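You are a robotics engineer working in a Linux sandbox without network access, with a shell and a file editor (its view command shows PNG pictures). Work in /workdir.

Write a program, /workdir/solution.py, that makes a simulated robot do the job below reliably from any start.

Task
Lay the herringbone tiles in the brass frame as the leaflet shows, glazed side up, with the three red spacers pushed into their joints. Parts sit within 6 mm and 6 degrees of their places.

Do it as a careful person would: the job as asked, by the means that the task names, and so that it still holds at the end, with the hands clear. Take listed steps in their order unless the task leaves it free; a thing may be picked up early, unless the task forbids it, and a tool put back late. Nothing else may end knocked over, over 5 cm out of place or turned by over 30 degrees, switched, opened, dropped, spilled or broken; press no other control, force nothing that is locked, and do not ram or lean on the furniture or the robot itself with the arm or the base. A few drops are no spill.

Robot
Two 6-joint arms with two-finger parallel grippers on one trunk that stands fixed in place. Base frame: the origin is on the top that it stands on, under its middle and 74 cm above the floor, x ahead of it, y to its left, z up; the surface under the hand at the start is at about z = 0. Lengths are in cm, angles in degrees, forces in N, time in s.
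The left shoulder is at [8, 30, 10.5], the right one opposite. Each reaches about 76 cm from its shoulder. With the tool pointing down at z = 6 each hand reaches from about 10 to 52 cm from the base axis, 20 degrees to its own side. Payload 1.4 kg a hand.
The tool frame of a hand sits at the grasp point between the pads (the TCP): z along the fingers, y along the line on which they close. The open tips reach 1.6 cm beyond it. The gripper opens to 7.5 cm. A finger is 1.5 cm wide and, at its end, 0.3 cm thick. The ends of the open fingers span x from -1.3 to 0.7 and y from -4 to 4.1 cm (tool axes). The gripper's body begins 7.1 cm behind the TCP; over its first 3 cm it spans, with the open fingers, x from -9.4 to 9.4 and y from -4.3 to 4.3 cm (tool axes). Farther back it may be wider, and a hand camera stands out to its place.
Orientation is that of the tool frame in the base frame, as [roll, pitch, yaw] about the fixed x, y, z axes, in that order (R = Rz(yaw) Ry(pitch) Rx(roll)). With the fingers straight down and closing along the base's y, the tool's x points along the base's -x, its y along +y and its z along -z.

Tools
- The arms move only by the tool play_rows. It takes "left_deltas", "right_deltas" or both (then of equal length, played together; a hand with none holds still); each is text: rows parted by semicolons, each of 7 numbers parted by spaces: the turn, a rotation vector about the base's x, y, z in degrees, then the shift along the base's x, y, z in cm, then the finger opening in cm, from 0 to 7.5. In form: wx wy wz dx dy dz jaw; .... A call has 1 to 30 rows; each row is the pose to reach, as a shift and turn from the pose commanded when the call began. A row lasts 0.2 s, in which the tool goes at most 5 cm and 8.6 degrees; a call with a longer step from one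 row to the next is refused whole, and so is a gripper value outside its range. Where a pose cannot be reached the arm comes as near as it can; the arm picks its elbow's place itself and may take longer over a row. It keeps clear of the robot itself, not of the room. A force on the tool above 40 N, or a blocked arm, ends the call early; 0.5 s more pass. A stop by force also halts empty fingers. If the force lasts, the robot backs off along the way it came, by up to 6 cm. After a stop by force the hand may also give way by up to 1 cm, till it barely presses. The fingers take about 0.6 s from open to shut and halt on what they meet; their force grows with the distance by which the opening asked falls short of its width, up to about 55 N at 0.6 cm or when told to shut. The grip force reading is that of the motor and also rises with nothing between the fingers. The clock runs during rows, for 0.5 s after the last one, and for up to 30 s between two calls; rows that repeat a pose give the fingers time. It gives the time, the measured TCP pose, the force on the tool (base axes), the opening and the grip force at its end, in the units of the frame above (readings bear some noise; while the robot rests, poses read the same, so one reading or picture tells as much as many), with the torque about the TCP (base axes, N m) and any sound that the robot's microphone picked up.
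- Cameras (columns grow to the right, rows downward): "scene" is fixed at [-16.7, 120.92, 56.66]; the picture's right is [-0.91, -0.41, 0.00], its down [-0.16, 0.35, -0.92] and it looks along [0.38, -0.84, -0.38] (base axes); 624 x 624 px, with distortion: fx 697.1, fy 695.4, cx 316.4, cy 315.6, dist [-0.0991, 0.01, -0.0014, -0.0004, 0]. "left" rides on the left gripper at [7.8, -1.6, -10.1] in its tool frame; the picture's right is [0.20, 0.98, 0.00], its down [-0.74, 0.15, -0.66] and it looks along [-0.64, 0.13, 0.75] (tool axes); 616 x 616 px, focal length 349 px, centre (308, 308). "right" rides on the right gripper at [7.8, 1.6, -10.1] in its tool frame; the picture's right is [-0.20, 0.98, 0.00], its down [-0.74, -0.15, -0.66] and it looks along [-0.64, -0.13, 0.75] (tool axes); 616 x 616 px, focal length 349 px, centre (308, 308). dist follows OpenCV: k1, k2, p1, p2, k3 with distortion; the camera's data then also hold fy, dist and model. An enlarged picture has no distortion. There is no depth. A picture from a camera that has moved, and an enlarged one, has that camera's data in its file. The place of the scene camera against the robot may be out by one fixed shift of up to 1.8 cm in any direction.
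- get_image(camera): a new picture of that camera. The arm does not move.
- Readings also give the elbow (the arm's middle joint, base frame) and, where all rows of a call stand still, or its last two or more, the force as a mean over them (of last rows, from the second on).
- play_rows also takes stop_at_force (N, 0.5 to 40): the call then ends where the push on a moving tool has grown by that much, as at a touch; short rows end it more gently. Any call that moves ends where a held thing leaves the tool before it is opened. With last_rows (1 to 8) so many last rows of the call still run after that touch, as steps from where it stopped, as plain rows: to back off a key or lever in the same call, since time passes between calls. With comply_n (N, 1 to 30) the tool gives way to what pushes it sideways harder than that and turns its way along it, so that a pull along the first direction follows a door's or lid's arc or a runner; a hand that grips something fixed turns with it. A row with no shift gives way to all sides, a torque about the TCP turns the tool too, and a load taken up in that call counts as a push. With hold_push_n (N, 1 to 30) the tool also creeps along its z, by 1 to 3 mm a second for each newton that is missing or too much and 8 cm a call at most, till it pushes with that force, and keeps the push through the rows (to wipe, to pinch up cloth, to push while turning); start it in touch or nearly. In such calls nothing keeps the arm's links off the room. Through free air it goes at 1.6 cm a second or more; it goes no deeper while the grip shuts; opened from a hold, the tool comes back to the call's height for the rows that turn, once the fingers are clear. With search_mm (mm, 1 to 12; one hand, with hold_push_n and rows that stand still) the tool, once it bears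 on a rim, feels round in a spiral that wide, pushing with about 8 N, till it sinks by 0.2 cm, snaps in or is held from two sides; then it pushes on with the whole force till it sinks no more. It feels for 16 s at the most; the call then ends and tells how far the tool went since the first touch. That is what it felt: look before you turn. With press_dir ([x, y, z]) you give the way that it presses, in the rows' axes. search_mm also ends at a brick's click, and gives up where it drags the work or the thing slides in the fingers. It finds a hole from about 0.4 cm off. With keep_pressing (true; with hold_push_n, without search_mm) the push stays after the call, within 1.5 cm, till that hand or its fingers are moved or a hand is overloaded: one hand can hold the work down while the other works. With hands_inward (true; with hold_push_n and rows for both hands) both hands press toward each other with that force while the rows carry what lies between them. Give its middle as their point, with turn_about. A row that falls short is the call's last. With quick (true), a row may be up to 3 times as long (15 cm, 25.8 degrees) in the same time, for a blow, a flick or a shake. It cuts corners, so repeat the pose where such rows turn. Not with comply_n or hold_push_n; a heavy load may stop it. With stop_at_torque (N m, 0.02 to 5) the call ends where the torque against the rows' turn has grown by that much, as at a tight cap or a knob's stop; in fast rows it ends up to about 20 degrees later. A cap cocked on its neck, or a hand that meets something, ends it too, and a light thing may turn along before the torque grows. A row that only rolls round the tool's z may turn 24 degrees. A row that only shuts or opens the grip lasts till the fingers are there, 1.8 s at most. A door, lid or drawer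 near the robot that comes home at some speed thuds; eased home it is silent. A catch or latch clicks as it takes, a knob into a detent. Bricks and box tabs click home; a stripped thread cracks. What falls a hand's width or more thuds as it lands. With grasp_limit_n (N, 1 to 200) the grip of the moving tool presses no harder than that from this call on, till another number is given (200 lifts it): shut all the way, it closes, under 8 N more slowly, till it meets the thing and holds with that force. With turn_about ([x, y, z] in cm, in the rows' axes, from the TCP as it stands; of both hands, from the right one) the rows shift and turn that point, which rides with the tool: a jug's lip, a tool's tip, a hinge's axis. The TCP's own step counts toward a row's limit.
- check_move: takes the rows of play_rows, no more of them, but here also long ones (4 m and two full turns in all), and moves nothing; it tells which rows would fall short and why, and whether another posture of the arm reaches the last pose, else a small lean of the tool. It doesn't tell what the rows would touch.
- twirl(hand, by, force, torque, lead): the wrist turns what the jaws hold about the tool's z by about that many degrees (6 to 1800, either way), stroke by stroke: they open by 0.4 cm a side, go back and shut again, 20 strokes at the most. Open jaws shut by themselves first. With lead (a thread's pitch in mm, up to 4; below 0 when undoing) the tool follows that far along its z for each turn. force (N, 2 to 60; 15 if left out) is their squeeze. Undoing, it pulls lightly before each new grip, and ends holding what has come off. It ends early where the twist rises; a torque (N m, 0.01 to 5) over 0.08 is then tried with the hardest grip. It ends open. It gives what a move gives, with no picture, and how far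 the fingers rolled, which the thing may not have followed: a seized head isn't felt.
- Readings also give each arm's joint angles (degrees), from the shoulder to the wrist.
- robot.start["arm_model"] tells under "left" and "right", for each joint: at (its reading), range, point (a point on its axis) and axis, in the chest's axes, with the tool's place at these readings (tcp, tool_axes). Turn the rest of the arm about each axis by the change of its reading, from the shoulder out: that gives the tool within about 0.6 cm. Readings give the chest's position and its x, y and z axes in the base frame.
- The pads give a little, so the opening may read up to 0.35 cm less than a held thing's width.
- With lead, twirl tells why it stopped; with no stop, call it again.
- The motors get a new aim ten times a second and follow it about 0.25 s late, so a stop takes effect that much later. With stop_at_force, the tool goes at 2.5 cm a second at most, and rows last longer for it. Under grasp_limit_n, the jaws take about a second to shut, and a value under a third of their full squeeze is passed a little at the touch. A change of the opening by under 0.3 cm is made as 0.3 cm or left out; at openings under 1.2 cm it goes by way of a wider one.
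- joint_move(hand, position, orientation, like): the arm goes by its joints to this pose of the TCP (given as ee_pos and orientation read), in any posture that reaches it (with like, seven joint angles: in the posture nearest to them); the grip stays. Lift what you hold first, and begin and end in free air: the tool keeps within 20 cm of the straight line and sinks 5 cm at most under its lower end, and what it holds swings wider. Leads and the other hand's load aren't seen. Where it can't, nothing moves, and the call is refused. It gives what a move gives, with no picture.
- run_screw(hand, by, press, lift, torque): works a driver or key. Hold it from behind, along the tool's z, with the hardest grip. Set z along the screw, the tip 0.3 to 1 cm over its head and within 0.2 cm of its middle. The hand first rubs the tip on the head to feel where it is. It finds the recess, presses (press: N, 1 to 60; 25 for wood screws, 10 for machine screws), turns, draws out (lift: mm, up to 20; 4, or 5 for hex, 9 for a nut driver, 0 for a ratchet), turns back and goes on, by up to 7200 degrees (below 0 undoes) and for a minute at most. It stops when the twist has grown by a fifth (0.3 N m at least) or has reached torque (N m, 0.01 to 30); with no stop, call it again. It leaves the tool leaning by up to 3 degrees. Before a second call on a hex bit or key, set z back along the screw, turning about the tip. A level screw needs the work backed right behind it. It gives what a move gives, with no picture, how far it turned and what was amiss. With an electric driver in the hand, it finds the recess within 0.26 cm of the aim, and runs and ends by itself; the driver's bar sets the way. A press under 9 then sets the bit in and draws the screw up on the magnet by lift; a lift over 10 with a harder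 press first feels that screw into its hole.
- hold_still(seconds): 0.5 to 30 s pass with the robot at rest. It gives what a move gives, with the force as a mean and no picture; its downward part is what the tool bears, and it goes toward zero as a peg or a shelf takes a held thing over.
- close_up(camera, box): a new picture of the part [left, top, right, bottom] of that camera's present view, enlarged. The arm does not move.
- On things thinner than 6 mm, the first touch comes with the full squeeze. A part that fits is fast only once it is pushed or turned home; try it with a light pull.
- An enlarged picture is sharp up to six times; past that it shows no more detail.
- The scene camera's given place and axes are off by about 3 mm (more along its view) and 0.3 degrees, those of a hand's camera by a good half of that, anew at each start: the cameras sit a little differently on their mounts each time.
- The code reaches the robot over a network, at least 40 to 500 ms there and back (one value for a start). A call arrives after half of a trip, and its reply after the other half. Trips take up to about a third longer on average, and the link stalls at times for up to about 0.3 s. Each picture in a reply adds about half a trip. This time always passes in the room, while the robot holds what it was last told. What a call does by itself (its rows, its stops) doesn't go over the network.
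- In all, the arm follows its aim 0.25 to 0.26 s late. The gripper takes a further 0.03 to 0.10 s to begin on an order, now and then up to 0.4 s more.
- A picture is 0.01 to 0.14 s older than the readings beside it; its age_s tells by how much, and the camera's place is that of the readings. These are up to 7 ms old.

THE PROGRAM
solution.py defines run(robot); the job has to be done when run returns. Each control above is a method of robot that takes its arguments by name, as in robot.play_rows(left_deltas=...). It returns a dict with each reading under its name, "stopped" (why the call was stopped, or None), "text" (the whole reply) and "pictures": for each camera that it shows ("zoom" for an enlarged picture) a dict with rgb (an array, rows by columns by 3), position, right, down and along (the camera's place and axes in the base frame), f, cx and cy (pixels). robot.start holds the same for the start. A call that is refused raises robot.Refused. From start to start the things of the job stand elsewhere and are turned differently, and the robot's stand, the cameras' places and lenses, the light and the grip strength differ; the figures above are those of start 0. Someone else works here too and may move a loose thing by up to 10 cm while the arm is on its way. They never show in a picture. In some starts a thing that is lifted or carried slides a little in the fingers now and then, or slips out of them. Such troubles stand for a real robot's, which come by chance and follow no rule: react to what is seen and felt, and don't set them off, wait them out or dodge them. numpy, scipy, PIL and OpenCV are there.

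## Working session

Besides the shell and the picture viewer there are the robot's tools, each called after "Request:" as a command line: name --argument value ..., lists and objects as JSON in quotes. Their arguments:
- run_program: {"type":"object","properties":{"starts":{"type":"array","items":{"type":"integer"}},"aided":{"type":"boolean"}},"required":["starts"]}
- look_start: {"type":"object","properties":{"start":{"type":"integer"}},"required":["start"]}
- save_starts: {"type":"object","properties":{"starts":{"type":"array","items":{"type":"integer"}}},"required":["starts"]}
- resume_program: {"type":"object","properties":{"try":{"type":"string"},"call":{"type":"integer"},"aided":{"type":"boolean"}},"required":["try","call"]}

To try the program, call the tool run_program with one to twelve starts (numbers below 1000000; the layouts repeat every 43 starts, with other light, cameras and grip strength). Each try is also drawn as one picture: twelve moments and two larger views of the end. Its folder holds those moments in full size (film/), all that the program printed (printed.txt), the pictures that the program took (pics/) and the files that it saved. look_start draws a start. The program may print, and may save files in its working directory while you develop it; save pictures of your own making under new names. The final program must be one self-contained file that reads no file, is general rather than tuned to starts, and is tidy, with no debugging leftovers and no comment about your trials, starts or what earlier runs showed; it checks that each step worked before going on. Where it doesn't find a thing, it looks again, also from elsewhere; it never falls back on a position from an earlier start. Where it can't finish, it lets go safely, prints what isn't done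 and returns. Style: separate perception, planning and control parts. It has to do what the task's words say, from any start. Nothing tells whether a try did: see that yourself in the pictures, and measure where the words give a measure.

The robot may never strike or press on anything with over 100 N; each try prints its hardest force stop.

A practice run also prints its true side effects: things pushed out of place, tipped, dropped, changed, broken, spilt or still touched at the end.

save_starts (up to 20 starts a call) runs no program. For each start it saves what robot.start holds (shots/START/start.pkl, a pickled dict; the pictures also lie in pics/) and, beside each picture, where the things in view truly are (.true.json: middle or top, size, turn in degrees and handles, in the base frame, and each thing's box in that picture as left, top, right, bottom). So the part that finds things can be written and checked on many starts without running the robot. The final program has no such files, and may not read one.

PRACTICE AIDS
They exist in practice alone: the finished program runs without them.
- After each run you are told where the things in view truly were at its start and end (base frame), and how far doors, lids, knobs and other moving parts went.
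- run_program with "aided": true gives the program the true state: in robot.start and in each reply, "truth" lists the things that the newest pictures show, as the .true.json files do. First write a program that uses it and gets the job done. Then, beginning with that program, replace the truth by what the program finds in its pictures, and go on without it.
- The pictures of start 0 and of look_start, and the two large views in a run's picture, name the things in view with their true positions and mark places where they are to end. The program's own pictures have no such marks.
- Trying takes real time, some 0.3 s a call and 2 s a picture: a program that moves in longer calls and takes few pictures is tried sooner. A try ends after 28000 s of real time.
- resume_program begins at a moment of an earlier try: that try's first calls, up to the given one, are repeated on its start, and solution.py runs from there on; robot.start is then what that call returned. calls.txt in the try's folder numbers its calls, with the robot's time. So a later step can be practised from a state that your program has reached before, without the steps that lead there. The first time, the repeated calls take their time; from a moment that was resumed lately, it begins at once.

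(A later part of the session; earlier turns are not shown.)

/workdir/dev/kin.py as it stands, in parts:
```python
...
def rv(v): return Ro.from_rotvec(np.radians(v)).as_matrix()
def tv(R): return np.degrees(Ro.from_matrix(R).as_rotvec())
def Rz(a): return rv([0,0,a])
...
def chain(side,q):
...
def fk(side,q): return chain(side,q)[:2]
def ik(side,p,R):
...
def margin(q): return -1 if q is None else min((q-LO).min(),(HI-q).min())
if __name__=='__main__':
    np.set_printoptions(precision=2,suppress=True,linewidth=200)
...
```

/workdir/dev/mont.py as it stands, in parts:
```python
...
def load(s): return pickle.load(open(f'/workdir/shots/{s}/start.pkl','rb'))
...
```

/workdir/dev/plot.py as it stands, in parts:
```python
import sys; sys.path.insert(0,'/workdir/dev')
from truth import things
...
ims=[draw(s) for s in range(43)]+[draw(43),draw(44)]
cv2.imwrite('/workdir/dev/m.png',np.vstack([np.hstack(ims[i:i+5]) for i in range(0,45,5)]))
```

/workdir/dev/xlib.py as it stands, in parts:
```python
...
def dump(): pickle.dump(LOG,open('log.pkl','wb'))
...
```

```bash
cd /workdir; cat > dev/lg.py <<'E'
import pickle,numpy as np,cv2,sys,glob
sys.path.insert(0,'/workdir/dev')
from kin import *
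np.set_printoptions(precision=2,suppress=True,linewidth=200)
def log(n): return pickle.load(open(glob.glob(f'/workdir/runs/{n:03d}_*/log.pkl')[0],'rb'))
def mont(ims,cols=3,size=None,out='/workdir/dev/m.png',labels=None):
    ims=[np.ascontiguousarray(i) for i in ims]
    if size: ims=[cv2.resize(i,(size,size),interpolation=cv2.INTER_AREA) for i in ims]
    if labels:
        for i,l in zip(ims,labels): cv2.putText(i,str(l),(5,22),0,.7,(255,0,255),2)
    while len(ims)%cols: ims.append(np.zeros_like(ims[0]))
    cv2.imwrite(out,np.vstack([np.hstack(ims[i:i+cols]) for i in range(0,len(ims),cols)])[:,:,::-1])
E
python3 - <<'E'
import sys; sys.path.insert(0,'/workdir/dev')
from lg import *
L=log(6)
P=[l for l in L if l['kind']=='pic']
mont([l['pic']['rgb'] for l in P if 'z' in l['tag']]+[P[0]['pic']['rgb'],P[1]['pic']['rgb']],size=500)
for l in L:
    if l['kind']=='move' and (l['tag'].startswith('v') or l['tag'] in('step0','step2')):
        r=l['reply']; q=np.delete(r['left_joint angles'],2); qc=ik('left',l['cp'],l['cR'])
        print(l['tag'],l['cp'],np.array(r['left_ee_pos'])-l['cp'],'dq',q-qc,'F',r['left_wrist_force'])
E
```

```text
v0 [27.8  20.29  7.18] [ 0.13  0.1  -0.01] dq [-0.12  0.21 -0.14 -0.06  0.19 -0.03] F [4.2, -1.8, 1.9]
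v1 [25.51 16.75 17.29] [-0.11 -0.04 -0.19] dq [ 0.22  0.01  0.41 -0.15  0.09  0.45] F [-0.2, 2.0, -2.9]
v2 [29.04 19.36  8.93] [-0.04 -0.03 -0.02] dq [ 0.29  0.07 -0.08  0.01  0.3   0.01] F [2.5, -0.9, 1.1]
v3 [27.95 20.72  8.37] [ 0.01  0.08 -0.03] dq [-0.04  0.13  0.02  0.05  0.23  0.15] F [2.7, -1.3, 0.3]
v4 [26.41 17.38 14.94] [ 0.03  0.03 -0.19] dq [-0.23  0.36  0.1  -0.05 -0.07 -0.  ] F [-3.8, 0.5, -3.2]
v5 [23.82 19.91 10.94] [-0.01 -0.04  0.06] dq [-0.01  0.02 -0.23  0.13 -0.16  0.2 ] F [2.8, -0.9, 1.8]
v6 [25.27 19.37 16.79] [ 0.01  0.07 -0.03] dq [ 0.05 -0.12  0.11 -0.07  0.26 -0.21] F [-3.4, 2.0, -4.1]
v7 [27.13 22.2   9.63] [-0.01 -0.07 -0.01] dq [ 0.25  0.22 -0.17  0.08  0.09  0.25] F [1.9, 1.3, 1.2]
v8 [27.15 20.67 13.38] [-0.01 -0.01  0.02] dq [ 0.03 -0.28  0.17 -0.2   0.07  0.06] F [-2.2, 1.5, -2.1]
v9 [28.89 23.91  8.16] [ 0.04  0.02 -0.05] dq [-0.01  0.36 -0.24  0.09  0.1   0.28] F [1.9, -0.3, 0.7]
v10 [25.29 22.97 11.68] [ 0.05 -0.05 -0.01] dq [ 0.1   0.06 -0.09 -0.03  0.03 -0.05] F [1.4, 0.9, 1.0]
v11 [26.24 16.81 12.47] [-0.03 -0.02  0.03] dq [-0.09 -0.34  0.26 -0.23 -0.24 -0.13] F [-0.6, 1.0, -0.4]
v12 [24.32 22.86 17.25] [-0.03  0.01 -0.  ] dq [ 0.16  0.16 -0.03  0.22  0.16  0.29] F [0.5, -0.8, 1.0]
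v13 [25.07 16.63 16.5 ] [-0.    0.09 -0.05] dq [-0.16 -0.22  0.21 -0.15 -0.08 -0.3 ] F [-0.1, -1.1, 0.3]
v14 [23.59 23.18 15.91] [ 0.05 -0.    0.04] dq [ 0.37  0.06 -0.15 -0.01  0.56  0.53] F [0.4, -0.7, 1.1]
v14 [26.87 24.22 16.05] [-0.06 -0.03 -0.03] dq [0.23 0.05 0.05 0.07 0.18 0.39] F [0.7, 0.1, 0.6]
v15 [22.24 18.55 13.26] [ 0.    0.02 -0.  ] dq [-0.44 -0.04 -0.06  0.04 -0.52 -0.31] F [0.5, 0.4, 0.4]
v15 [23.02 16.98 12.93] [ 0.02 -0.06  0.07] dq [-0.08  0.12 -0.24  0.01 -0.16 -0.19] F [1.0, -1.0, 1.1]
v16 [24.69 22.71  8.82] [0.08 0.04 0.08] dq [-0.13 -0.14 -0.16 -0.02  0.1  -0.03] F [-1.5, 0.2, -2.5]
v16 [27.47 22.51  7.31] [-0.04  0.02  0.01] dq [0.22 0.01 0.   0.06 0.32 0.29] F [2.1, -1.1, 1.0]
v17 [26.35 18.07  8.03] [-0.11  0.05 -0.02] dq [-0.19 -0.26  0.23 -0.03 -0.3  -0.14] F [3.4, -0.3, 0.4]
v17 [27.74 16.33  7.73] [-0.08 -0.   -0.03] dq [ 0.02 -0.09  0.17 -0.08 -0.08 -0.02] F [-0.3, 0.3, -0.3]
v18 [25.34 20.78 13.18] [ 0.05  0.05 -0.01] dq [-0.11  0.28 -0.13  0.06  0.19  0.14] F [-0.9, -0.1, 0.4]
v19 [27.57 17.81 10.17] [0.02 0.06 0.11] dq [ 0.05 -0.31 -0.04  0.07  0.36  0.1 ] F [0.4, -0.8, 1.7]
v20 [26.54 17.84 11.54] [-0.02  0.04 -0.09] dq [-0.19  0.26  0.06  0.13 -0.16  0.3 ] F [3.7, -0.7, 0.2]
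v21 [29.38 17.12 13.53] [-0.08  0.02 -0.02] dq [ 0.18  0.04  0.05  0.18  0.3  -0.09] F [-1.5, -0.5, -1.2]
step0 [28.1 20.   8. ] [-0.03  0.01  0.15] dq [ 0.13 -0.4   0.01  0.1   0.3   0.43] F [-0.5, 0.0, 0.6]
step0 [28.2 20.   8. ] [-0.11  0.03  0.09] dq [ 0.2  -0.4   0.22  0.08  0.3   0.5 ] F [-1.5, 0.7, 0.0]
step0 [28.3 20.   8. ] [-0.03  0.02  0.03] dq [ 0.17 -0.2   0.13 -0.03  0.3   0.37] F [-1.3, 0.2, 0.9]
step0 [28.4 20.   8. ] [-0.04  0.    0.03] dq [ 0.14 -0.2   0.15 -0.04  0.3   0.44] F [-1.4, 0.0, -0.5]
step0 [28.5 20.   8. ] [-0.14 -0.01  0.03] dq [ 0.21 -0.41  0.37 -0.06  0.3   0.51] F [-0.5, -0.5, -0.5]
step0 [28.6 20.   8. ] [-0.13  0.01 -0.01] dq [ 0.18 -0.41  0.38 -0.08  0.3   0.48] F [-1.7, -0.3, -0.6]
step0 [28.7 20.   8. ] [-0.14  0.03 -0.  ] dq [ 0.25 -0.41  0.4  -0.09  0.3   0.45] F [-0.1, 0.5, -0.9]
step0 [28.8 20.   8. ] [-0.17  0.05 -0.04] dq [ 0.21 -0.41  0.52 -0.11  0.3   0.51] F [-0.6, 0.7, 0.8]
step0 [28.7 20.   8. ] [-0.07  0.05 -0.04] dq [ 0.15 -0.21  0.3  -0.09  0.3   0.45] F [-1.0, 0.2, -0.4]
step0 [28.6 20.   8. ] [-0.05  0.01 -0.01] dq [ 0.18 -0.01  0.08  0.02  0.3   0.38] F [-0.5, -0.7, -1.5]
step0 [28.5 20.   8. ] [ 0.02  0.01 -0.04] dq [ 0.11  0.09 -0.03 -0.06  0.3   0.31] F [1.7, -1.6, 0.4]
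step0 [28.4 20.   8. ] [ 0.1   0.01 -0.  ] dq [ 0.14  0.2  -0.25 -0.04  0.3   0.24] F [0.8, -0.3, -0.3]
step0 [28.3 20.   8. ] [ 0.08  0.01 -0.06] dq [ 0.07  0.2  -0.07 -0.03  0.3   0.27] F [1.3, -0.3, 0.2]
step0 [28.2 20.   8. ] [0.08 0.03 0.01] dq [ 0.1   0.1  -0.08 -0.02  0.3   0.2 ] F [0.9, 0.9, 1.0]
step0 [28.1 20.   8. ] [ 0.04  0.08 -0.04] dq [ 0.03  0.1   0.01 -0.    0.3   0.13] F [1.9, -0.6, -0.6]
step0 [28. 20.  8.] [0.05 0.06 0.05] dq [ 0.05 -0.1  -0.11  0.01  0.3   0.15] F [2.0, -0.7, 0.0]
step0 [27.9 20.   8. ] [0.08 0.08 0.01] dq [-0.02  0.   -0.12  0.02  0.3   0.08] F [1.0, -0.2, -0.4]
step0 [27.8 20.   8. ] [0.05 0.12 0.01] dq [-0.09  0.   -0.03  0.03  0.3   0.01] F [2.0, 0.0, 0.9]
step0 [27.7 20.   8. ] [ 0.1   0.08 -0.03] dq [-0.06  0.2  -0.24  0.04  0.3   0.04] F [0.9, 1.0, 0.7]
step0 [27.6 20.   8. ] [ 0.04  0.15 -0.  ] dq [-0.24  0.1  -0.05  0.15  0.1  -0.04] F [3.2, -1.3, -0.4]
step0 [27.5 20.   8. ] [ 0.09  0.11 -0.03] dq [-0.31  0.1  -0.06 -0.04  0.   -0.11] F [2.2, -1.2, 0.0]
step0 [27.4 20.   8. ] [ 0.09  0.13 -0.01] dq [-0.39  0.01  0.03 -0.03  0.   -0.09] F [3.2, -2.7, 1.0]
step0 [27.5 20.   8. ] [-0.    0.08 -0.06] dq [-0.11 -0.1   0.24 -0.14  0.   -0.01] F [-0.9, -0.2, 0.7]
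step0 [27.6 20.   8. ] [-0.02  0.13  0.03] dq [-0.24 -0.3   0.15  0.05  0.   -0.04] F [-3.5, 0.2, -2.0]
step0 [27.7 20.   8. ] [-0.11  0.03 -0.05] dq [ 0.04 -0.2   0.36 -0.16  0.    0.14] F [-3.9, 2.9, -1.5]
step0 [27.8 20.   8. ] [-0.09  0.11 -0.04] dq [-0.09 -0.3   0.37 -0.07  0.    0.11] F [-1.8, -1.0, -2.9]
step0 [27.9 20.   8. ] [-0.08  0.05 -0.06] dq [-0.02 -0.2   0.38 -0.18  0.    0.18] F [-2.1, -0.2, -0.4]
step0 [28. 20.  8.] [-0.09  0.07  0.01] dq [-0.05 -0.3   0.29 -0.09  0.    0.05] F [-4.0, 1.7, -1.2]
step2 [28.  20.   8.1] [ 0.08 -0.02 -0.07] dq [-0.05  0.04  0.08 -0.32  0.    0.15] F [0.6, -0.5, 0.4]
step2 [28.  20.   8.2] [-0.03  0.02 -0.14] dq [-0.05  0.08  0.27 -0.15  0.    0.15] F [0.8, -0.9, -1.0]
step2 [28.  20.   8.3] [-0.02  0.01 -0.24] dq [-0.05  0.12  0.46 -0.38  0.    0.05] F [0.5, -0.2, -1.1]
step2 [28.  20.   8.4] [-0.02  0.01 -0.12] dq [ 0.05  0.06  0.25 -0.21  0.    0.15] F [-1.4, 1.3, -2.1]
step2 [28.  20.   8.5] [-0.01  0.1  -0.16] dq [-0.25  0.1   0.34 -0.23  0.   -0.05] F [-3.2, 1.3, -1.5]
step2 [28.  20.   8.6] [-0.03  0.09 -0.14] dq [-0.15  0.14  0.23 -0.16  0.   -0.05] F [2.0, 0.9, 0.3]
step2 [28.  20.   8.7] [-0.04  0.05 -0.24] dq [-0.15  0.17  0.42 -0.39  0.    0.05] F [-0.3, -0.3, -1.1]
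step2 [28.  20.   8.8] [-0.01  0.06 -0.12] dq [-0.15  0.01  0.21 -0.22  0.    0.05] F [-1.1, 0.5, -1.6]
step2 [28.  20.   8.7] [ 0.04  0.05 -0.03] dq [-0.15 -0.03  0.02 -0.09  0.    0.05] F [1.0, -0.1, 0.8]
step2 [28.  20.   8.6] [-0.04  0.08 -0.05] dq [-0.05 -0.06  0.13 -0.06  0.    0.05] F [0.7, -0.3, 0.9]
step2 [28.  20.   8.5] [-0.05  0.04  0.04] dq [-0.05 -0.1  -0.06  0.17  0.    0.05] F [0.3, -0.3, 0.5]
step2 [28.  20.   8.4] [-0.05  0.07  0.07] dq [-0.05 -0.14 -0.05  0.19  0.    0.05] F [0.9, -0.1, 0.5]
step2 [28.  20.   8.3] [0.01 0.02 0.1 ] dq [-0.05 -0.18 -0.04  0.12  0.    0.05] F [-1.0, -0.4, 0.0]
step2 [28.  20.   8.2] [0.04 0.08 0.06] dq [-0.15 -0.22 -0.03  0.05  0.   -0.05] F [-0.6, -0.8, 2.0]
step2 [28.  20.   8.1] [0.06 0.05 0.09] dq [-0.15 -0.26 -0.02 -0.02  0.    0.05] F [1.2, -0.9, 1.5]
step2 [28. 20.  8.] [-0.01  0.05  0.08] dq [-0.05 -0.3   0.09  0.01  0.    0.05] F [-2.6, 0.5, -0.3]
step2 [28.  20.   7.9] [ 0.05 -0.04  0.1 ] dq [ 0.05 -0.24 -0.09 -0.06  0.    0.05] F [0.3, 0.2, 1.9]
step2 [28.  20.   7.8] [-0.    0.02  0.14] dq [-0.05 -0.29 -0.08  0.07  0.    0.05] F [-0.5, 0.0, -0.1]
step2 [28.  20.   7.7] [0.05 0.03 0.17] dq [-0.05 -0.23 -0.17  0.1   0.    0.05] F [0.0, -0.2, -0.1]
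step2 [28.  20.   7.6] [-0.01  0.03  0.1 ] dq [-0.05 -0.28  0.05  0.03  0.    0.05] F [0.2, 0.7, -0.1]
step2 [28.  20.   7.5] [-0.02  0.03  0.2 ] dq [-0.05 -0.32 -0.13  0.25  0.    0.05] F [1.6, 0.5, 0.7]
step2 [28.  20.   7.4] [0.01 0.01 0.14] dq [-0.05 -0.27 -0.12  0.08  0.    0.05] F [1.0, -0.3, 3.1]
step2 [28.  20.   7.5] [-0.01  0.06  0.04] dq [-0.15 -0.22  0.07 -0.05  0.    0.05] F [-1.1, 0.3, 0.7]
step2 [28.  20.   7.6] [-0.04  0.03 -0.01] dq [-0.05 -0.18  0.15 -0.07  0.    0.05] F [-1.6, -0.2, -0.3]
step2 [28.  20.   7.7] [-0.05  0.04 -0.05] dq [-0.05 -0.13  0.23 -0.1   0.    0.05] F [-1.2, 0.1, -2.0]
step2 [28.  20.   7.8] [-0.05  0.03 -0.02] dq [-0.05 -0.09  0.12 -0.13  0.   -0.05] F [0.7, -0.4, -0.2]
step2 [28.  20.   7.9] [-0.02  0.07 -0.05] dq [-0.15 -0.04  0.21 -0.06  0.   -0.05] F [-2.2, 0.2, -0.3]
step2 [28. 20.  8.] [-0.07  0.11 -0.14] dq [-0.15 -0.    0.39 -0.09  0.   -0.05] F [0.9, -0.4, -1.0]
```

View /workdir/dev/m.png

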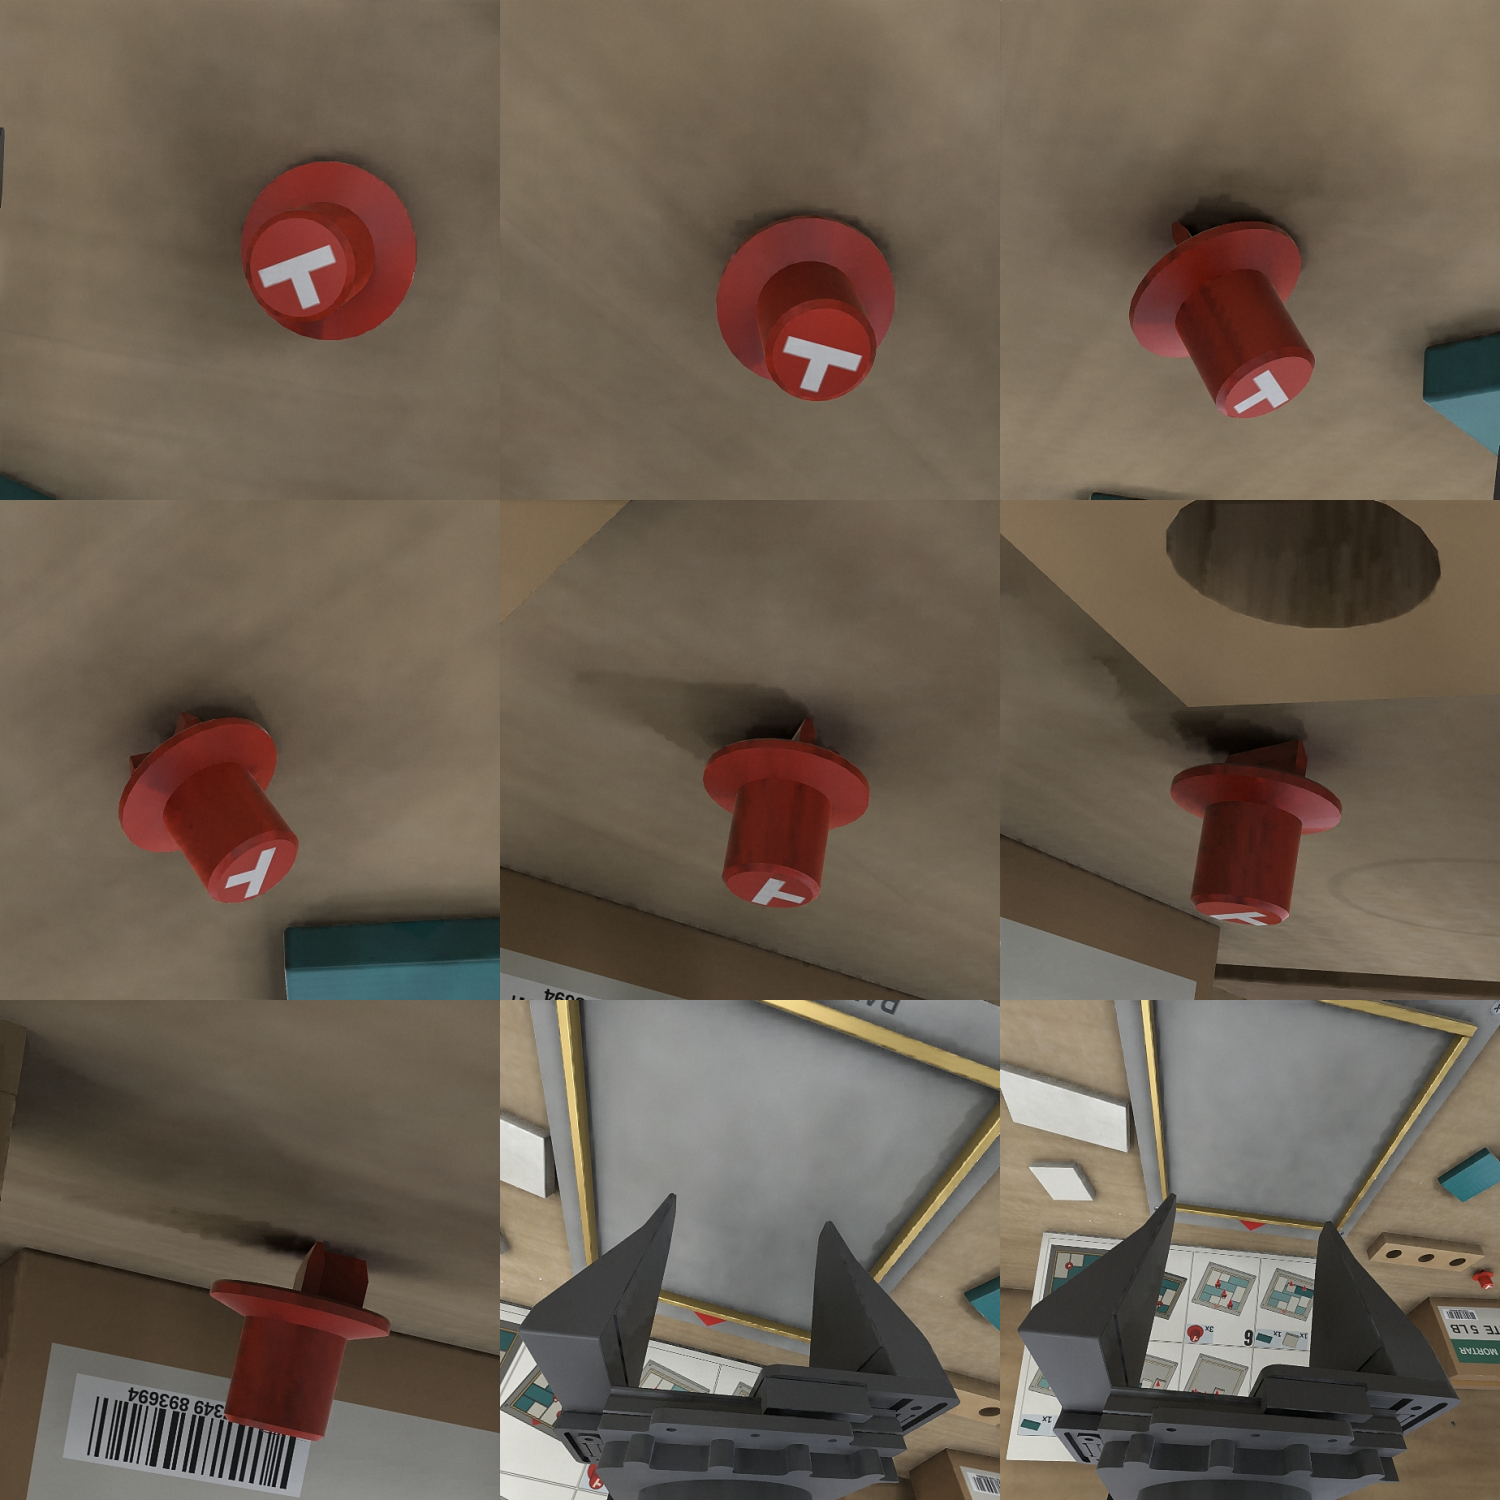

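```bash
cd /workdir; python3 - <<'E'
import sys; sys.path.insert(0,'/workdir/dev')
from lg import *
L=log(6)
P=[l for l in L if l['kind']=='pic' and l['tag'][0]=='v']
def proj(p,X):
    d=np.asarray(X)-p['position']; z=d@p['along']
    return np.stack([p['cx']+p['f']*(d@p['right'])/z,p['cy']+p['f']*(d@p['down'])/z],-1),z
ims=[]
for l in P[2:11]:
    im=l['pic']['rgb'].copy()
    for i in range(4):
        t=np.linspace(-1,1,60)
        X=np.array([28.6,18.7,2.2])+np.stack([t*10.6,t*0+10.6,t*0],1)@Rz(2+90*i).T
        uv,z=proj(l['pic'],X)
        for u in uv[z>1]: cv2.circle(im,(int(u[0]),int(u[1])),2,(255,0,0),-1)
    for t in l['truth']:
        uv,z=proj(l['pic'],t['centre'])
        if z>1: cv2.circle(im,(int(uv[0]),int(uv[1])),4,(0,0,255),-1)
    ims.append(im)
mont(ims,size=500)
E
```

```text
(no output)
```

View /workdir/dev/m.png

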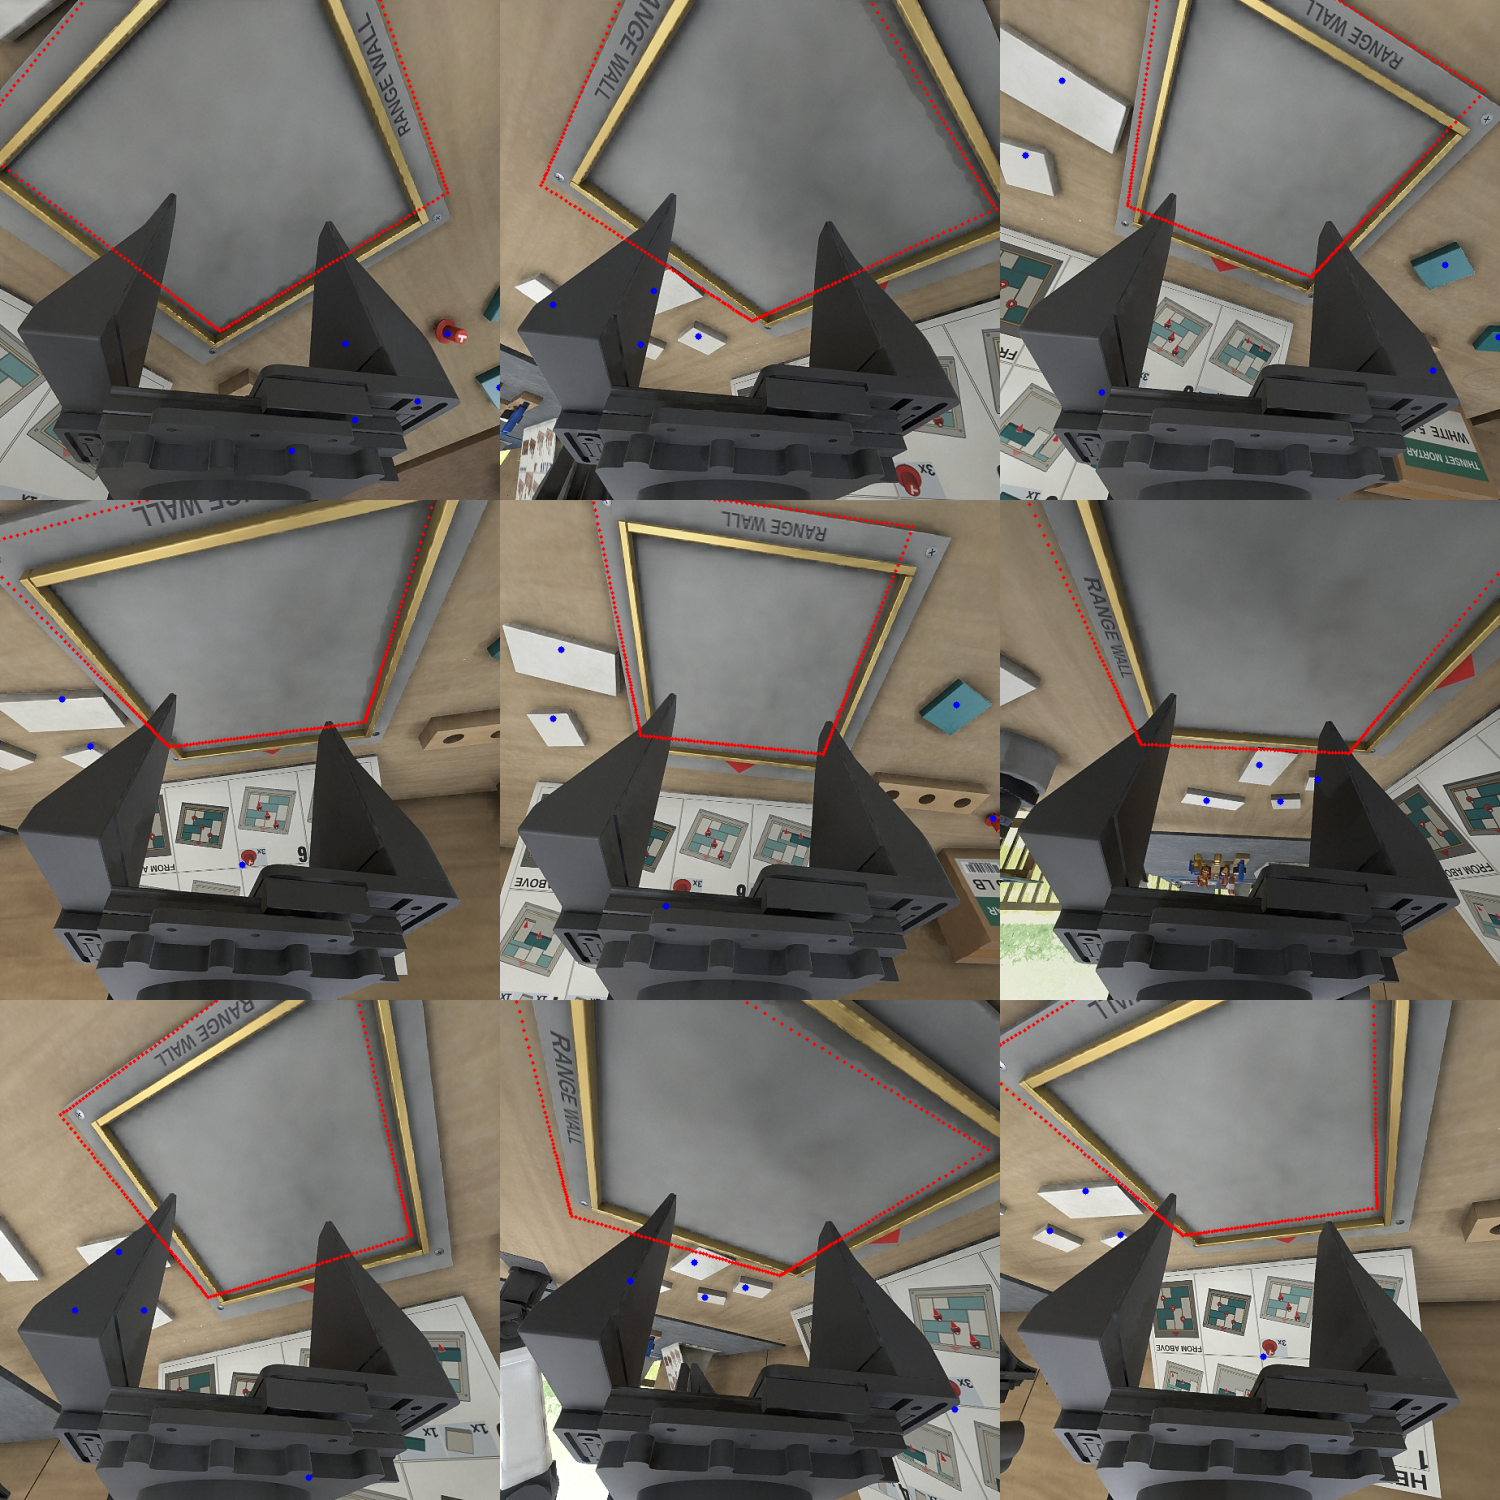

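```bash
cd /workdir; cat > dev/fit0.py <<'E'
import sys; sys.path.insert(0,'/workdir/dev')
from lg import *
from scipy.optimize import least_squares
from scipy.ndimage import map_coordinates, gaussian_filter
def camof(p): return np.array(p['position'],float),np.stack([p['right'],p['down'],p['along']],1)
def proj(p,c,R,X):
    d=(np.asarray(X)-c)@R
    return np.stack([p['cx']+p['f']*d[...,0]/d[...,2],p['cy']+p['f']*d[...,1]/d[...,2]],-1),d[...,2]
def yellow(rgb):
    f=cv2.GaussianBlur(rgb.astype(np.float32),(0,0),.7)
    return (f[...,0]*.5+f[...,1]*.5-f[...,2])/(f.sum(2)/3+25)
GM=np.zeros((616,616),np.uint8)
cv2.fillPoly(GM,[np.array([(205,228),(222,235),(218,290),(175,475),(305,470),(315,445),(378,445),(380,310),(395,265),(415,265),(520,390),(572,495),(572,616),(55,616),(55,480),(12,400),(100,325),(165,280)])],1)
def lines(g):
    a,w,zb,zt,b=g
    return np.array([[a,zb],[a,zt],[a+w,zt],[a+w,zb],[b,zb],[b,0]])
def pts(F,g,bar,k,t):
    l=lines(g)[k]
    X=np.stack([t,l[:,0],l[:,1]],1)
    an=np.radians(F[2]+90*bar); c,s=np.cos(an),np.sin(an)
    return np.stack([F[0]+c*X[:,0]-s*X[:,1],F[1]+s*X[:,0]+c*X[:,1],X[:,2]],1)
def match(p,c,R,F,g,rad,Y,board=True):
    out=[]
    for bar in range(4):
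        cl=Rz(-F[2]-90*bar)@(c-[F[0],F[1],0])
        ls=lines(g)
        ks=[(0 if cl[1]<g[0] else 1,1),(2 if cl[1]<g[0]+g[1] else 3,-1)]+([(4,1)] if board and cl[1]<g[4] else [])
        for k,sg in ks:
            t=np.linspace(-9,9,40); K=np.full(40,k); B=np.full(40,bar)
            X=pts(F,g,B,K,t); uv,z=proj(p,c,R,X); u2,_=proj(p,c,R,pts(F,g,B,K,t+.01)); u3,_=proj(p,c,R,X+Rz(F[2]+90*bar)@[0,.01,0])
            d=u2-uv; n=np.stack([d[:,1],-d[:,0]],1); n/=np.linalg.norm(n,axis=1)[:,None]; n*=np.sign(((u3-uv)*n).sum(1))[:,None]
            s=np.arange(-rad,rad+.1,.5)
            S=uv[:,None]+s[None,:,None]*n[:,None]
            v=map_coordinates(Y,[S[...,1]-.5,S[...,0]-.5],order=1,mode='nearest')
            gr=np.gradient(v,axis=1)*sg
            j=gr[:,1:-1].argmax(1)+1; i=np.arange(40)
            off=s[j]+.25*(gr[i,j-1]-gr[i,j+1])/(gr[i,j-1]-2*gr[i,j]+gr[i,j+1]-1e-9)
            e=uv+off[:,None]*n
            ok=(z>1)&(e.min(1)>4)&(e.max(1)<612)&(gr[i,j]>.015)
            ok[ok]&=GM[e[ok,1].astype(int),e[ok,0].astype(int)]==0
            out.append(np.column_stack([B,K,t,e,n])[ok])
    return np.vstack(out)
def res(p,c,R,F,g,M):
    uv,_=proj(p,c,R,pts(F,g,M[:,0],M[:,1].astype(int),M[:,2]))
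    return ((uv-M[:,3:5])*M[:,5:7]).sum(1)
def app(c,R,x,piv): Q=rv(x[3:]); return piv+Q@(c-piv)+x[:3],Q@R
if __name__=='__main__':
    L=log(6)
    P=[l for l in L if l['kind']=='pic' and l['tag'][0]=='v']
    g=np.array([10.35,.6,1.3,2.2,13.5]); F=np.array([30.3,19.8,2.])
    Xs=[];Ms=[];ims=[]
    for l in P:
        p=l['pic']; c,R=camof(p); Y=yellow(p['rgb'])
        # coarse: brass stripe score
        B=((Y>.3)&(cv2.blur((abs(Y)<.1).astype(np.float32),(25,25))>.2)&(GM==0)).astype(np.float32); B=cv2.GaussianBlur(B,(0,0),3)
        t=np.tile(np.linspace(-10,10,20),4); bar=np.repeat(np.arange(4),20); best=(-1,)
        for dx in np.arange(-2,2.1,.25):
          for dy in np.arange(-2,2.1,.25):
            for da in range(-6,7,2):
              uv,z=proj(p,c,R,pts(F+[dx,dy,da],g+[.3,0,0,0,0],bar,np.ones(80,int),t)); sc=map_coordinates(B,uv.T[::-1],order=0).sum()
              if sc>best[0]: best=(sc,dx,dy,da)
        Q=Rz(-best[3]); c1=np.r_[F[:2],0]+Q@(c-np.r_[F[:2]+best[1:3],0]); 
        x=np.zeros(6); x[3:]=[0,0,-best[3]]; x[:3]=c1-app(c,R,x,l['p'])[0]
        for rad in [12,8,5,3,3]:
            M=match(p,*app(c,R,x,l['p']),F,g,rad,Y,board=False)
            x=least_squares(lambda x:np.r_[res(p,*app(c,R,x,l['p']),F,g,M),x*.3],x,loss='soft_l1',f_scale=rad/6).x
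        Xs.append(x);Ms.append(M)
    Xs=np.array(Xs)
    for it,rad in enumerate([25,10,3,3]):
        Ms=[]
        for l,x in zip(P,Xs):
            p=l['pic'];Y=yellow(p['rgb']); cr=app(*camof(p),x,l['p'])
            M=match(p,*cr,F,g,3,Y,board=False); M2=match(p,*cr,F,g,rad,Y); Ms.append(np.vstack([M,M2[M2[:,1]==4]]))
        def f(v):
            gg=g.copy(); gg[[1,3,4]]=v[:3]; X=v[3:].reshape(-1,6)
            return np.concatenate([np.r_[res(l['pic'],*app(*camof(l['pic']),x,l['p']),F,gg,M),x*.05] for l,x,M in zip(P,X,Ms)])
        o=least_squares(f,np.r_[g[[1,3,4]],Xs.ravel()],loss='soft_l1',f_scale=.3,max_nfev=12); g[[1,3,4]]=o.x[:3]; Xs=o.x[3:].reshape(-1,6)
        print(g,np.median(abs(o.fun)))
    for l,x,M in zip(P,Xs,Ms):
        p=l['pic']; cr=app(*camof(p),x,l['p'])
        print(l['tag'],l['q'],x,'tool',l['R'].T@x[3:],len(M),round(np.median(abs(res(p,*cr,F,g,M))),2))
    pickle.dump((F,g,Xs,Ms),open('/workdir/dev/fit0.pkl','wb'))
E
time python3 dev/fit0.py
```

```text
[10.35  0.55  1.3   2.2  12.82] 0.31650045529388604
[10.35  0.56  1.3   2.17 12.83] 0.2661329067397536
[10.35  0.55  1.3   2.18 12.83] 0.2314344137842908
[10.35  0.55  1.3   2.18 12.83] 0.23964446647948173
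v0 [ 15.3   1.  116.3  60.7  83.1  20.2] [ 0.01 -0.21  0.43 -0.5   1.81  1.02] tool [ 0.35  1.71 -1.24] 262 0.19
v1 [ 35.1 -10.4 102.6  75.5  99.3  33.6] [-0.15 -0.02  0.11  0.43  1.94  0.89] tool [-0.63  1.95 -0.72] 328 0.26
v2 [ 13.2   8.1 106.3  73.5  84.9  56.6] [ 0.27 -0.41  0.51 -0.9   1.42  1.08] tool [-0.17  1.72 -1.01] 285 0.25
v3 [ 22.5   1.7 112.1  66.6  81.3 -33.7] [ 0.07  0.1   0.32 -0.53  1.61  1.31] tool [ 1.52  0.27 -1.48] 260 0.28
v4 [ 23.4  -5.2 104.2  75.   87.5  37.5] [-0.08 -0.24  0.3  -0.09  1.67  0.88] tool [-0.37  1.55 -1.02] 339 0.37
v5 [ 36.2 -23.7 126.7  57.9 101.5  13.2] [-0.19  0.   -0.01  0.7   2.03  0.93] tool [-0.22  2.24 -0.65] 326 0.14
v6 [24.1 -4.1 98.5 83.2 89.3 20.8] [-0.2  -0.27  0.37 -0.22  1.62  0.89] tool [ 0.28  1.58 -0.95] 335 0.24
v7 [ 18.1 -16.1 124.   63.1  72.6 -74.6] [-0.01  0.12  0.1  -0.44  1.5   1.03] tool [ 1.04 -0.45 -1.49] 224 0.2
v8 [ 22.6   4.2  99.   81.1  84.5 -14.6] [ 0.12 -0.08  0.43 -0.65  1.56  1.29] tool [ 1.53  0.71 -1.3 ] 341 0.22
v9 [  8.9 -10.2 123.1  59.3  68.4 -63.8] [-0.13  0.03  0.16 -0.84  1.36  0.93] tool [ 1.06 -0.49 -1.44] 246 0.21
v10 [ 18.6 -27.1 127.4  56.7  85.2 -11.3] [-0.32 -0.13 -0.02 -0.04  1.67  0.81] tool [ 0.49  1.41 -1.1 ] 301 0.29
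v11 [ 26.9  -3.4 107.2  79.8  96.   88.1] [ 0.33 -0.46  0.28 -0.06  2.02  1.24] tool [-1.85  1.11 -0.98] 318 0.35
v12 [ 24.1 -20.4 109.8  74.9  90.4 -10.7] [-0.41 -0.18  0.1   0.07  1.74  0.79] tool [ 0.7   1.52 -0.93] 329 0.19
v13 [ 42.2 -13.5 106.9  82.1 114.6  96.4] [ 0.02 -0.3  -0.07  1.23  2.16  1.  ] tool [-2.67  0.15  0.06] 293 0.33
v14 [ 10.2 -20.9 113.4  74.   69.3 -69. ] [-0.13  0.    0.06 -0.9   1.39  0.84] tool [ 1.02 -0.57 -1.44] 279 0.14
v15 [ 42.5 -18.8 118.4  71.1 110.6  74.3] [-0.07 -0.24 -0.04  1.15  2.04  1.13] tool [-2.37  1.01 -0.32] 332 0.3
v16 [ 19.  -11.1 125.2  62.4  75.  -82.9] [ 0.11  0.13  0.2  -0.52  1.85  0.97] tool [ 1.38 -0.87 -1.41] 179 0.2
v17 [ 30.7   4.  110.7  66.8 100.3  57.7] [ 0.14 -0.24  0.17  0.3   1.96  1.16] tool [-1.28  1.73 -0.79] 303 0.22
v18 [ 33.   -9.7 111.7  71.4  96.1 -14.8] [-0.17  0.03  0.2   0.29  1.88  1.11] tool [ 1.1   1.62 -1.01] 337 0.25
v19 [ 17.2  -7.1 116.9  65.2  86.1  67.4] [ 0.07 -0.38  0.33 -0.37  1.8   0.8 ] tool [-1.11  1.35 -0.98] 319 0.29
v20 [ 26.   -9.6 114.9  67.6  96.7  61.5] [-0.02 -0.26  0.13  0.1   1.95  1.01] tool [-1.37  1.47 -0.88] 318 0.29
v21 [ 21.5  -0.1 102.   78.9  93.3  83.9] [ 0.16 -0.41  0.32 -0.26  1.86  0.91] tool [-1.58  1.11 -0.81] 294 0.28
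real	0m15.121s
user	0m20.683s
sys	0m0.287s
```

```bash
cd /workdir; cat > dev/fit1.py <<'E'
from fit0 import *
L=log(6)
P=[l for l in L if l['kind']=='pic' and l['tag'][0]=='v']
F,g,Xs,Ms=pickle.load(open('/workdir/dev/fit0.pkl','rb'))
prev={}
for i,l in enumerate(L):
    if l['kind']=='pic' and l['tag'][0]=='v': 
        l['qp']=[m for m in L[:i] if m['kind']=='pic' or m['tag']==''][-1]
        l['qp']=l['qp']['q'] if 'q' in l['qp'] else np.delete(l['qp']['reply']['left_joint angles'],2)
        l['qe']=ik('left',l['p'],l['R'])
        l['qc']=ik('left',L[i-1]['cp'],L[i-1]['cR'])
c,R=camof(P[0]['pic']); print('mount',P[0]['R'].T@(c-P[0]['p']),(P[0]['R'].T@R).T)
def model(v,l,mode):
    q=l['qe']; p0,R0,Pj,A=chain('left',q)
    dq=v[:6].copy()
    if 'g' in mode:
        com=p0-10*R0[:,2]
        tau=np.array([np.cross(com-Pj[i],[0,0,-1])@A[i] for i in range(6)])/30
        dq+=v[15:21]*tau
    if 'b' in mode: dq+=v[21:27]*np.sign(q-l['qp'])
    if 'e' in mode: dq+=v[21:27]*(l['qc']-q)
    if 's' in mode: dq+=v[27:33]*(q-[20,-8,112,70,90,0])/60
    p1,R1=fk('left',q+dq)
    if 't' in mode: p1=p1+v[33:36]
    c,R=camof(l['pic'])
    cm=R0.T@(c-p0)+v[9:12]; Rm=rv(v[12:15])@R0.T@R
    return p1+R1@cm,R1@Rm
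for mode in ['','t','g','b','e','s','gt','gb','gbt','gbst']:
    def f(v):
        return np.r_[np.concatenate([res(l['pic'],*model(v,l,mode),F+v[6:9],g,M[::3]) for l,M in zip(P,Ms)]),v[:9]*.3,v[9:15]*5,v[15:]*.5]
    o=least_squares(f,np.zeros(36),loss='soft_l1',f_scale=.5,max_nfev=30); v=o.x
    E=[]
    for l,x in zip(P,Xs):
        c1,R1=app(*camof(l['pic']),x,l['p']); Q=Rz(v[8]); F0=np.r_[F[:2],0]; c1=F0+Q@(c1-F0)+np.r_[v[6:8],0]; R1=Q@R1
        c2,R2=model(v,l,mode); c,R=camof(l['pic']); t=R.T@(l['p']-c)
        E.append(np.r_[c1+R1@t-c2-R2@t,tv(R1@R2.T)])
    print(mode,round(np.median(abs(o.fun)),3),'rms',np.std(E,0),'\n   dq',v[:6],'F',v[6:9],'mount',v[9:15],'\n   ',v[15:])
E
cd dev; time python3 fit1.py
```

```text
mount [  7.73  -1.53 -10.02] [[ 0.2   0.98 -0.  ]
 [-0.74  0.15 -0.66]
 [-0.64  0.13  0.75]]
 0.614 rms [0.1  0.05 0.05 0.12 0.22 0.12] 
   dq [-1.34  0.16  0.12  1.79 -1.27 -1.81] F [-0.87  0.5  -1.48] mount [ 0.28 -0.21 -0.33 -0.07 -0.17 -0.  ] 
    [0. 0. 0. 0. 0. 0. 0. 0. 0. 0. 0. 0. 0. 0. 0. 0. 0. 0. 0. 0. 0.]
t 0.68 rms [0.06 0.04 0.05 0.1  0.18 0.12] 
   dq [-1.32 -0.13 -0.32  2.35 -1.23 -1.73] F [-0.65  0.39 -1.46] mount [ 0.23 -0.17 -0.47  0.   -0.15 -0.03] 
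    [ 0.    0.    0.   -0.   -0.    0.    0.   -0.   -0.   -0.    0.   -0.   -0.   -0.   -0.    0.   -0.   -0.    0.22 -0.14 -0.45]
g 0.563 rms [0.07 0.05 0.05 0.18 0.17 0.12] 
   dq [-1.09 -1.5   2.21  1.96 -1.3  -1.15] F [-1.14  0.5  -1.12] mount [ 0.35 -0.17 -0.25 -0.12  0.18 -0.01] 
    [ 0.    1.08 -2.05  5.24  3.08 -0.94  0.    0.    0.    0.    0.    0.    0.    0.    0.    0.    0.    0.    0.    0.    0.  ]
b 0.535 rms [0.11 0.05 0.05 0.16 0.26 0.1 ] 
   dq [-1.36  0.34 -0.22  1.85 -1.34 -1.81] F [-0.74  0.44 -1.49] mount [ 0.28 -0.26 -0.23 -0.23 -0.18  0.02] 
    [ 0.   -0.   -0.   -0.   -0.   -0.   -0.1  -0.08 -0.01 -0.05 -0.03  0.    0.    0.    0.    0.    0.    0.    0.    0.    0.  ]
e 0.591 rms [0.11 0.05 0.04 0.14 0.26 0.11] 
   dq [-1.3   0.25  0.12  1.63 -1.28 -1.68] F [-0.83  0.45 -1.43] mount [ 0.26 -0.25 -0.36 -0.2  -0.14  0.02] 
    [-0.   -0.   -0.    0.   -0.   -0.   -0.37 -0.22 -0.07 -0.42  0.15 -0.01  0.    0.    0.    0.    0.    0.    0.    0.    0.  ]
s 0.573 rms [0.1  0.05 0.04 0.16 0.2  0.18] 
   dq [-1.09  1.67 -0.97  1.11 -1.25 -1.26] F [-0.16  0.18 -1.18] mount [ 0.25 -0.16 -0.41 -0.17 -0.08  0.02] 
    [-0.   -0.    0.    0.   -0.   -0.    0.   -0.   -0.    0.    0.    0.   -1.49 -1.72 -0.1   0.05  0.45 -0.09  0.    0.    0.  ]
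gt 0.569 rms [0.07 0.06 0.05 0.19 0.17 0.12] 
   dq [-1.08 -1.37  2.05  1.91 -1.31 -1.12] F [-0.83  0.35 -1.1 ] mount [ 0.37 -0.17 -0.17 -0.14  0.2  -0.01] 
    [-0.    1.03 -1.93  5.35  3.39 -0.85 -0.   -0.   -0.   -0.   -0.   -0.    0.    0.   -0.    0.    0.   -0.    0.28 -0.13  0.09]
gb 0.488 rms [0.07 0.05 0.05 0.19 0.2  0.13] 
   dq [-1.14 -1.07  1.32  1.92 -1.31 -1.27] F [-0.98  0.47 -1.2 ] mount [ 0.35 -0.19 -0.22 -0.17  0.14  0.01] 
    [ 0.    0.93 -1.34  4.3   3.05 -2.76 -0.1  -0.02  0.02  0.02 -0.03  0.03  0.    0.    0.    0.    0.    0.    0.    0.    0.  ]
gbt 0.495 rms [0.07 0.05 0.05 0.19 0.2  0.13] 
   dq [-1.14 -0.99  1.24  1.89 -1.31 -1.25] F [-0.72  0.34 -1.18] mount [ 0.36 -0.2  -0.18 -0.17  0.15  0.01] 
    [-0.    0.9  -1.28  4.39  3.25 -2.83 -0.1  -0.02  0.02  0.02 -0.03  0.03 -0.   -0.    0.    0.   -0.   -0.    0.24 -0.12  0.06]
gbst 0.442 rms [0.06 0.04 0.05 0.11 0.16 0.07] 
   dq [-1.15 -1.84  1.    2.74 -1.26 -1.27] F [-0.71  0.38 -1.23] mount [ 0.21 -0.16 -0.66 -0.13 -0.02  0.01] 
    [-0.    2.06 -1.93  2.    0.47  0.8  -0.11 -0.    0.02  0.04 -0.04  0.03  0.06 -1.19 -0.17 -0.85  0.45 -0.08  0.24 -0.14 -0.83]
real	0m47.191s
user	1m0.207s
sys	0m0.190s
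```

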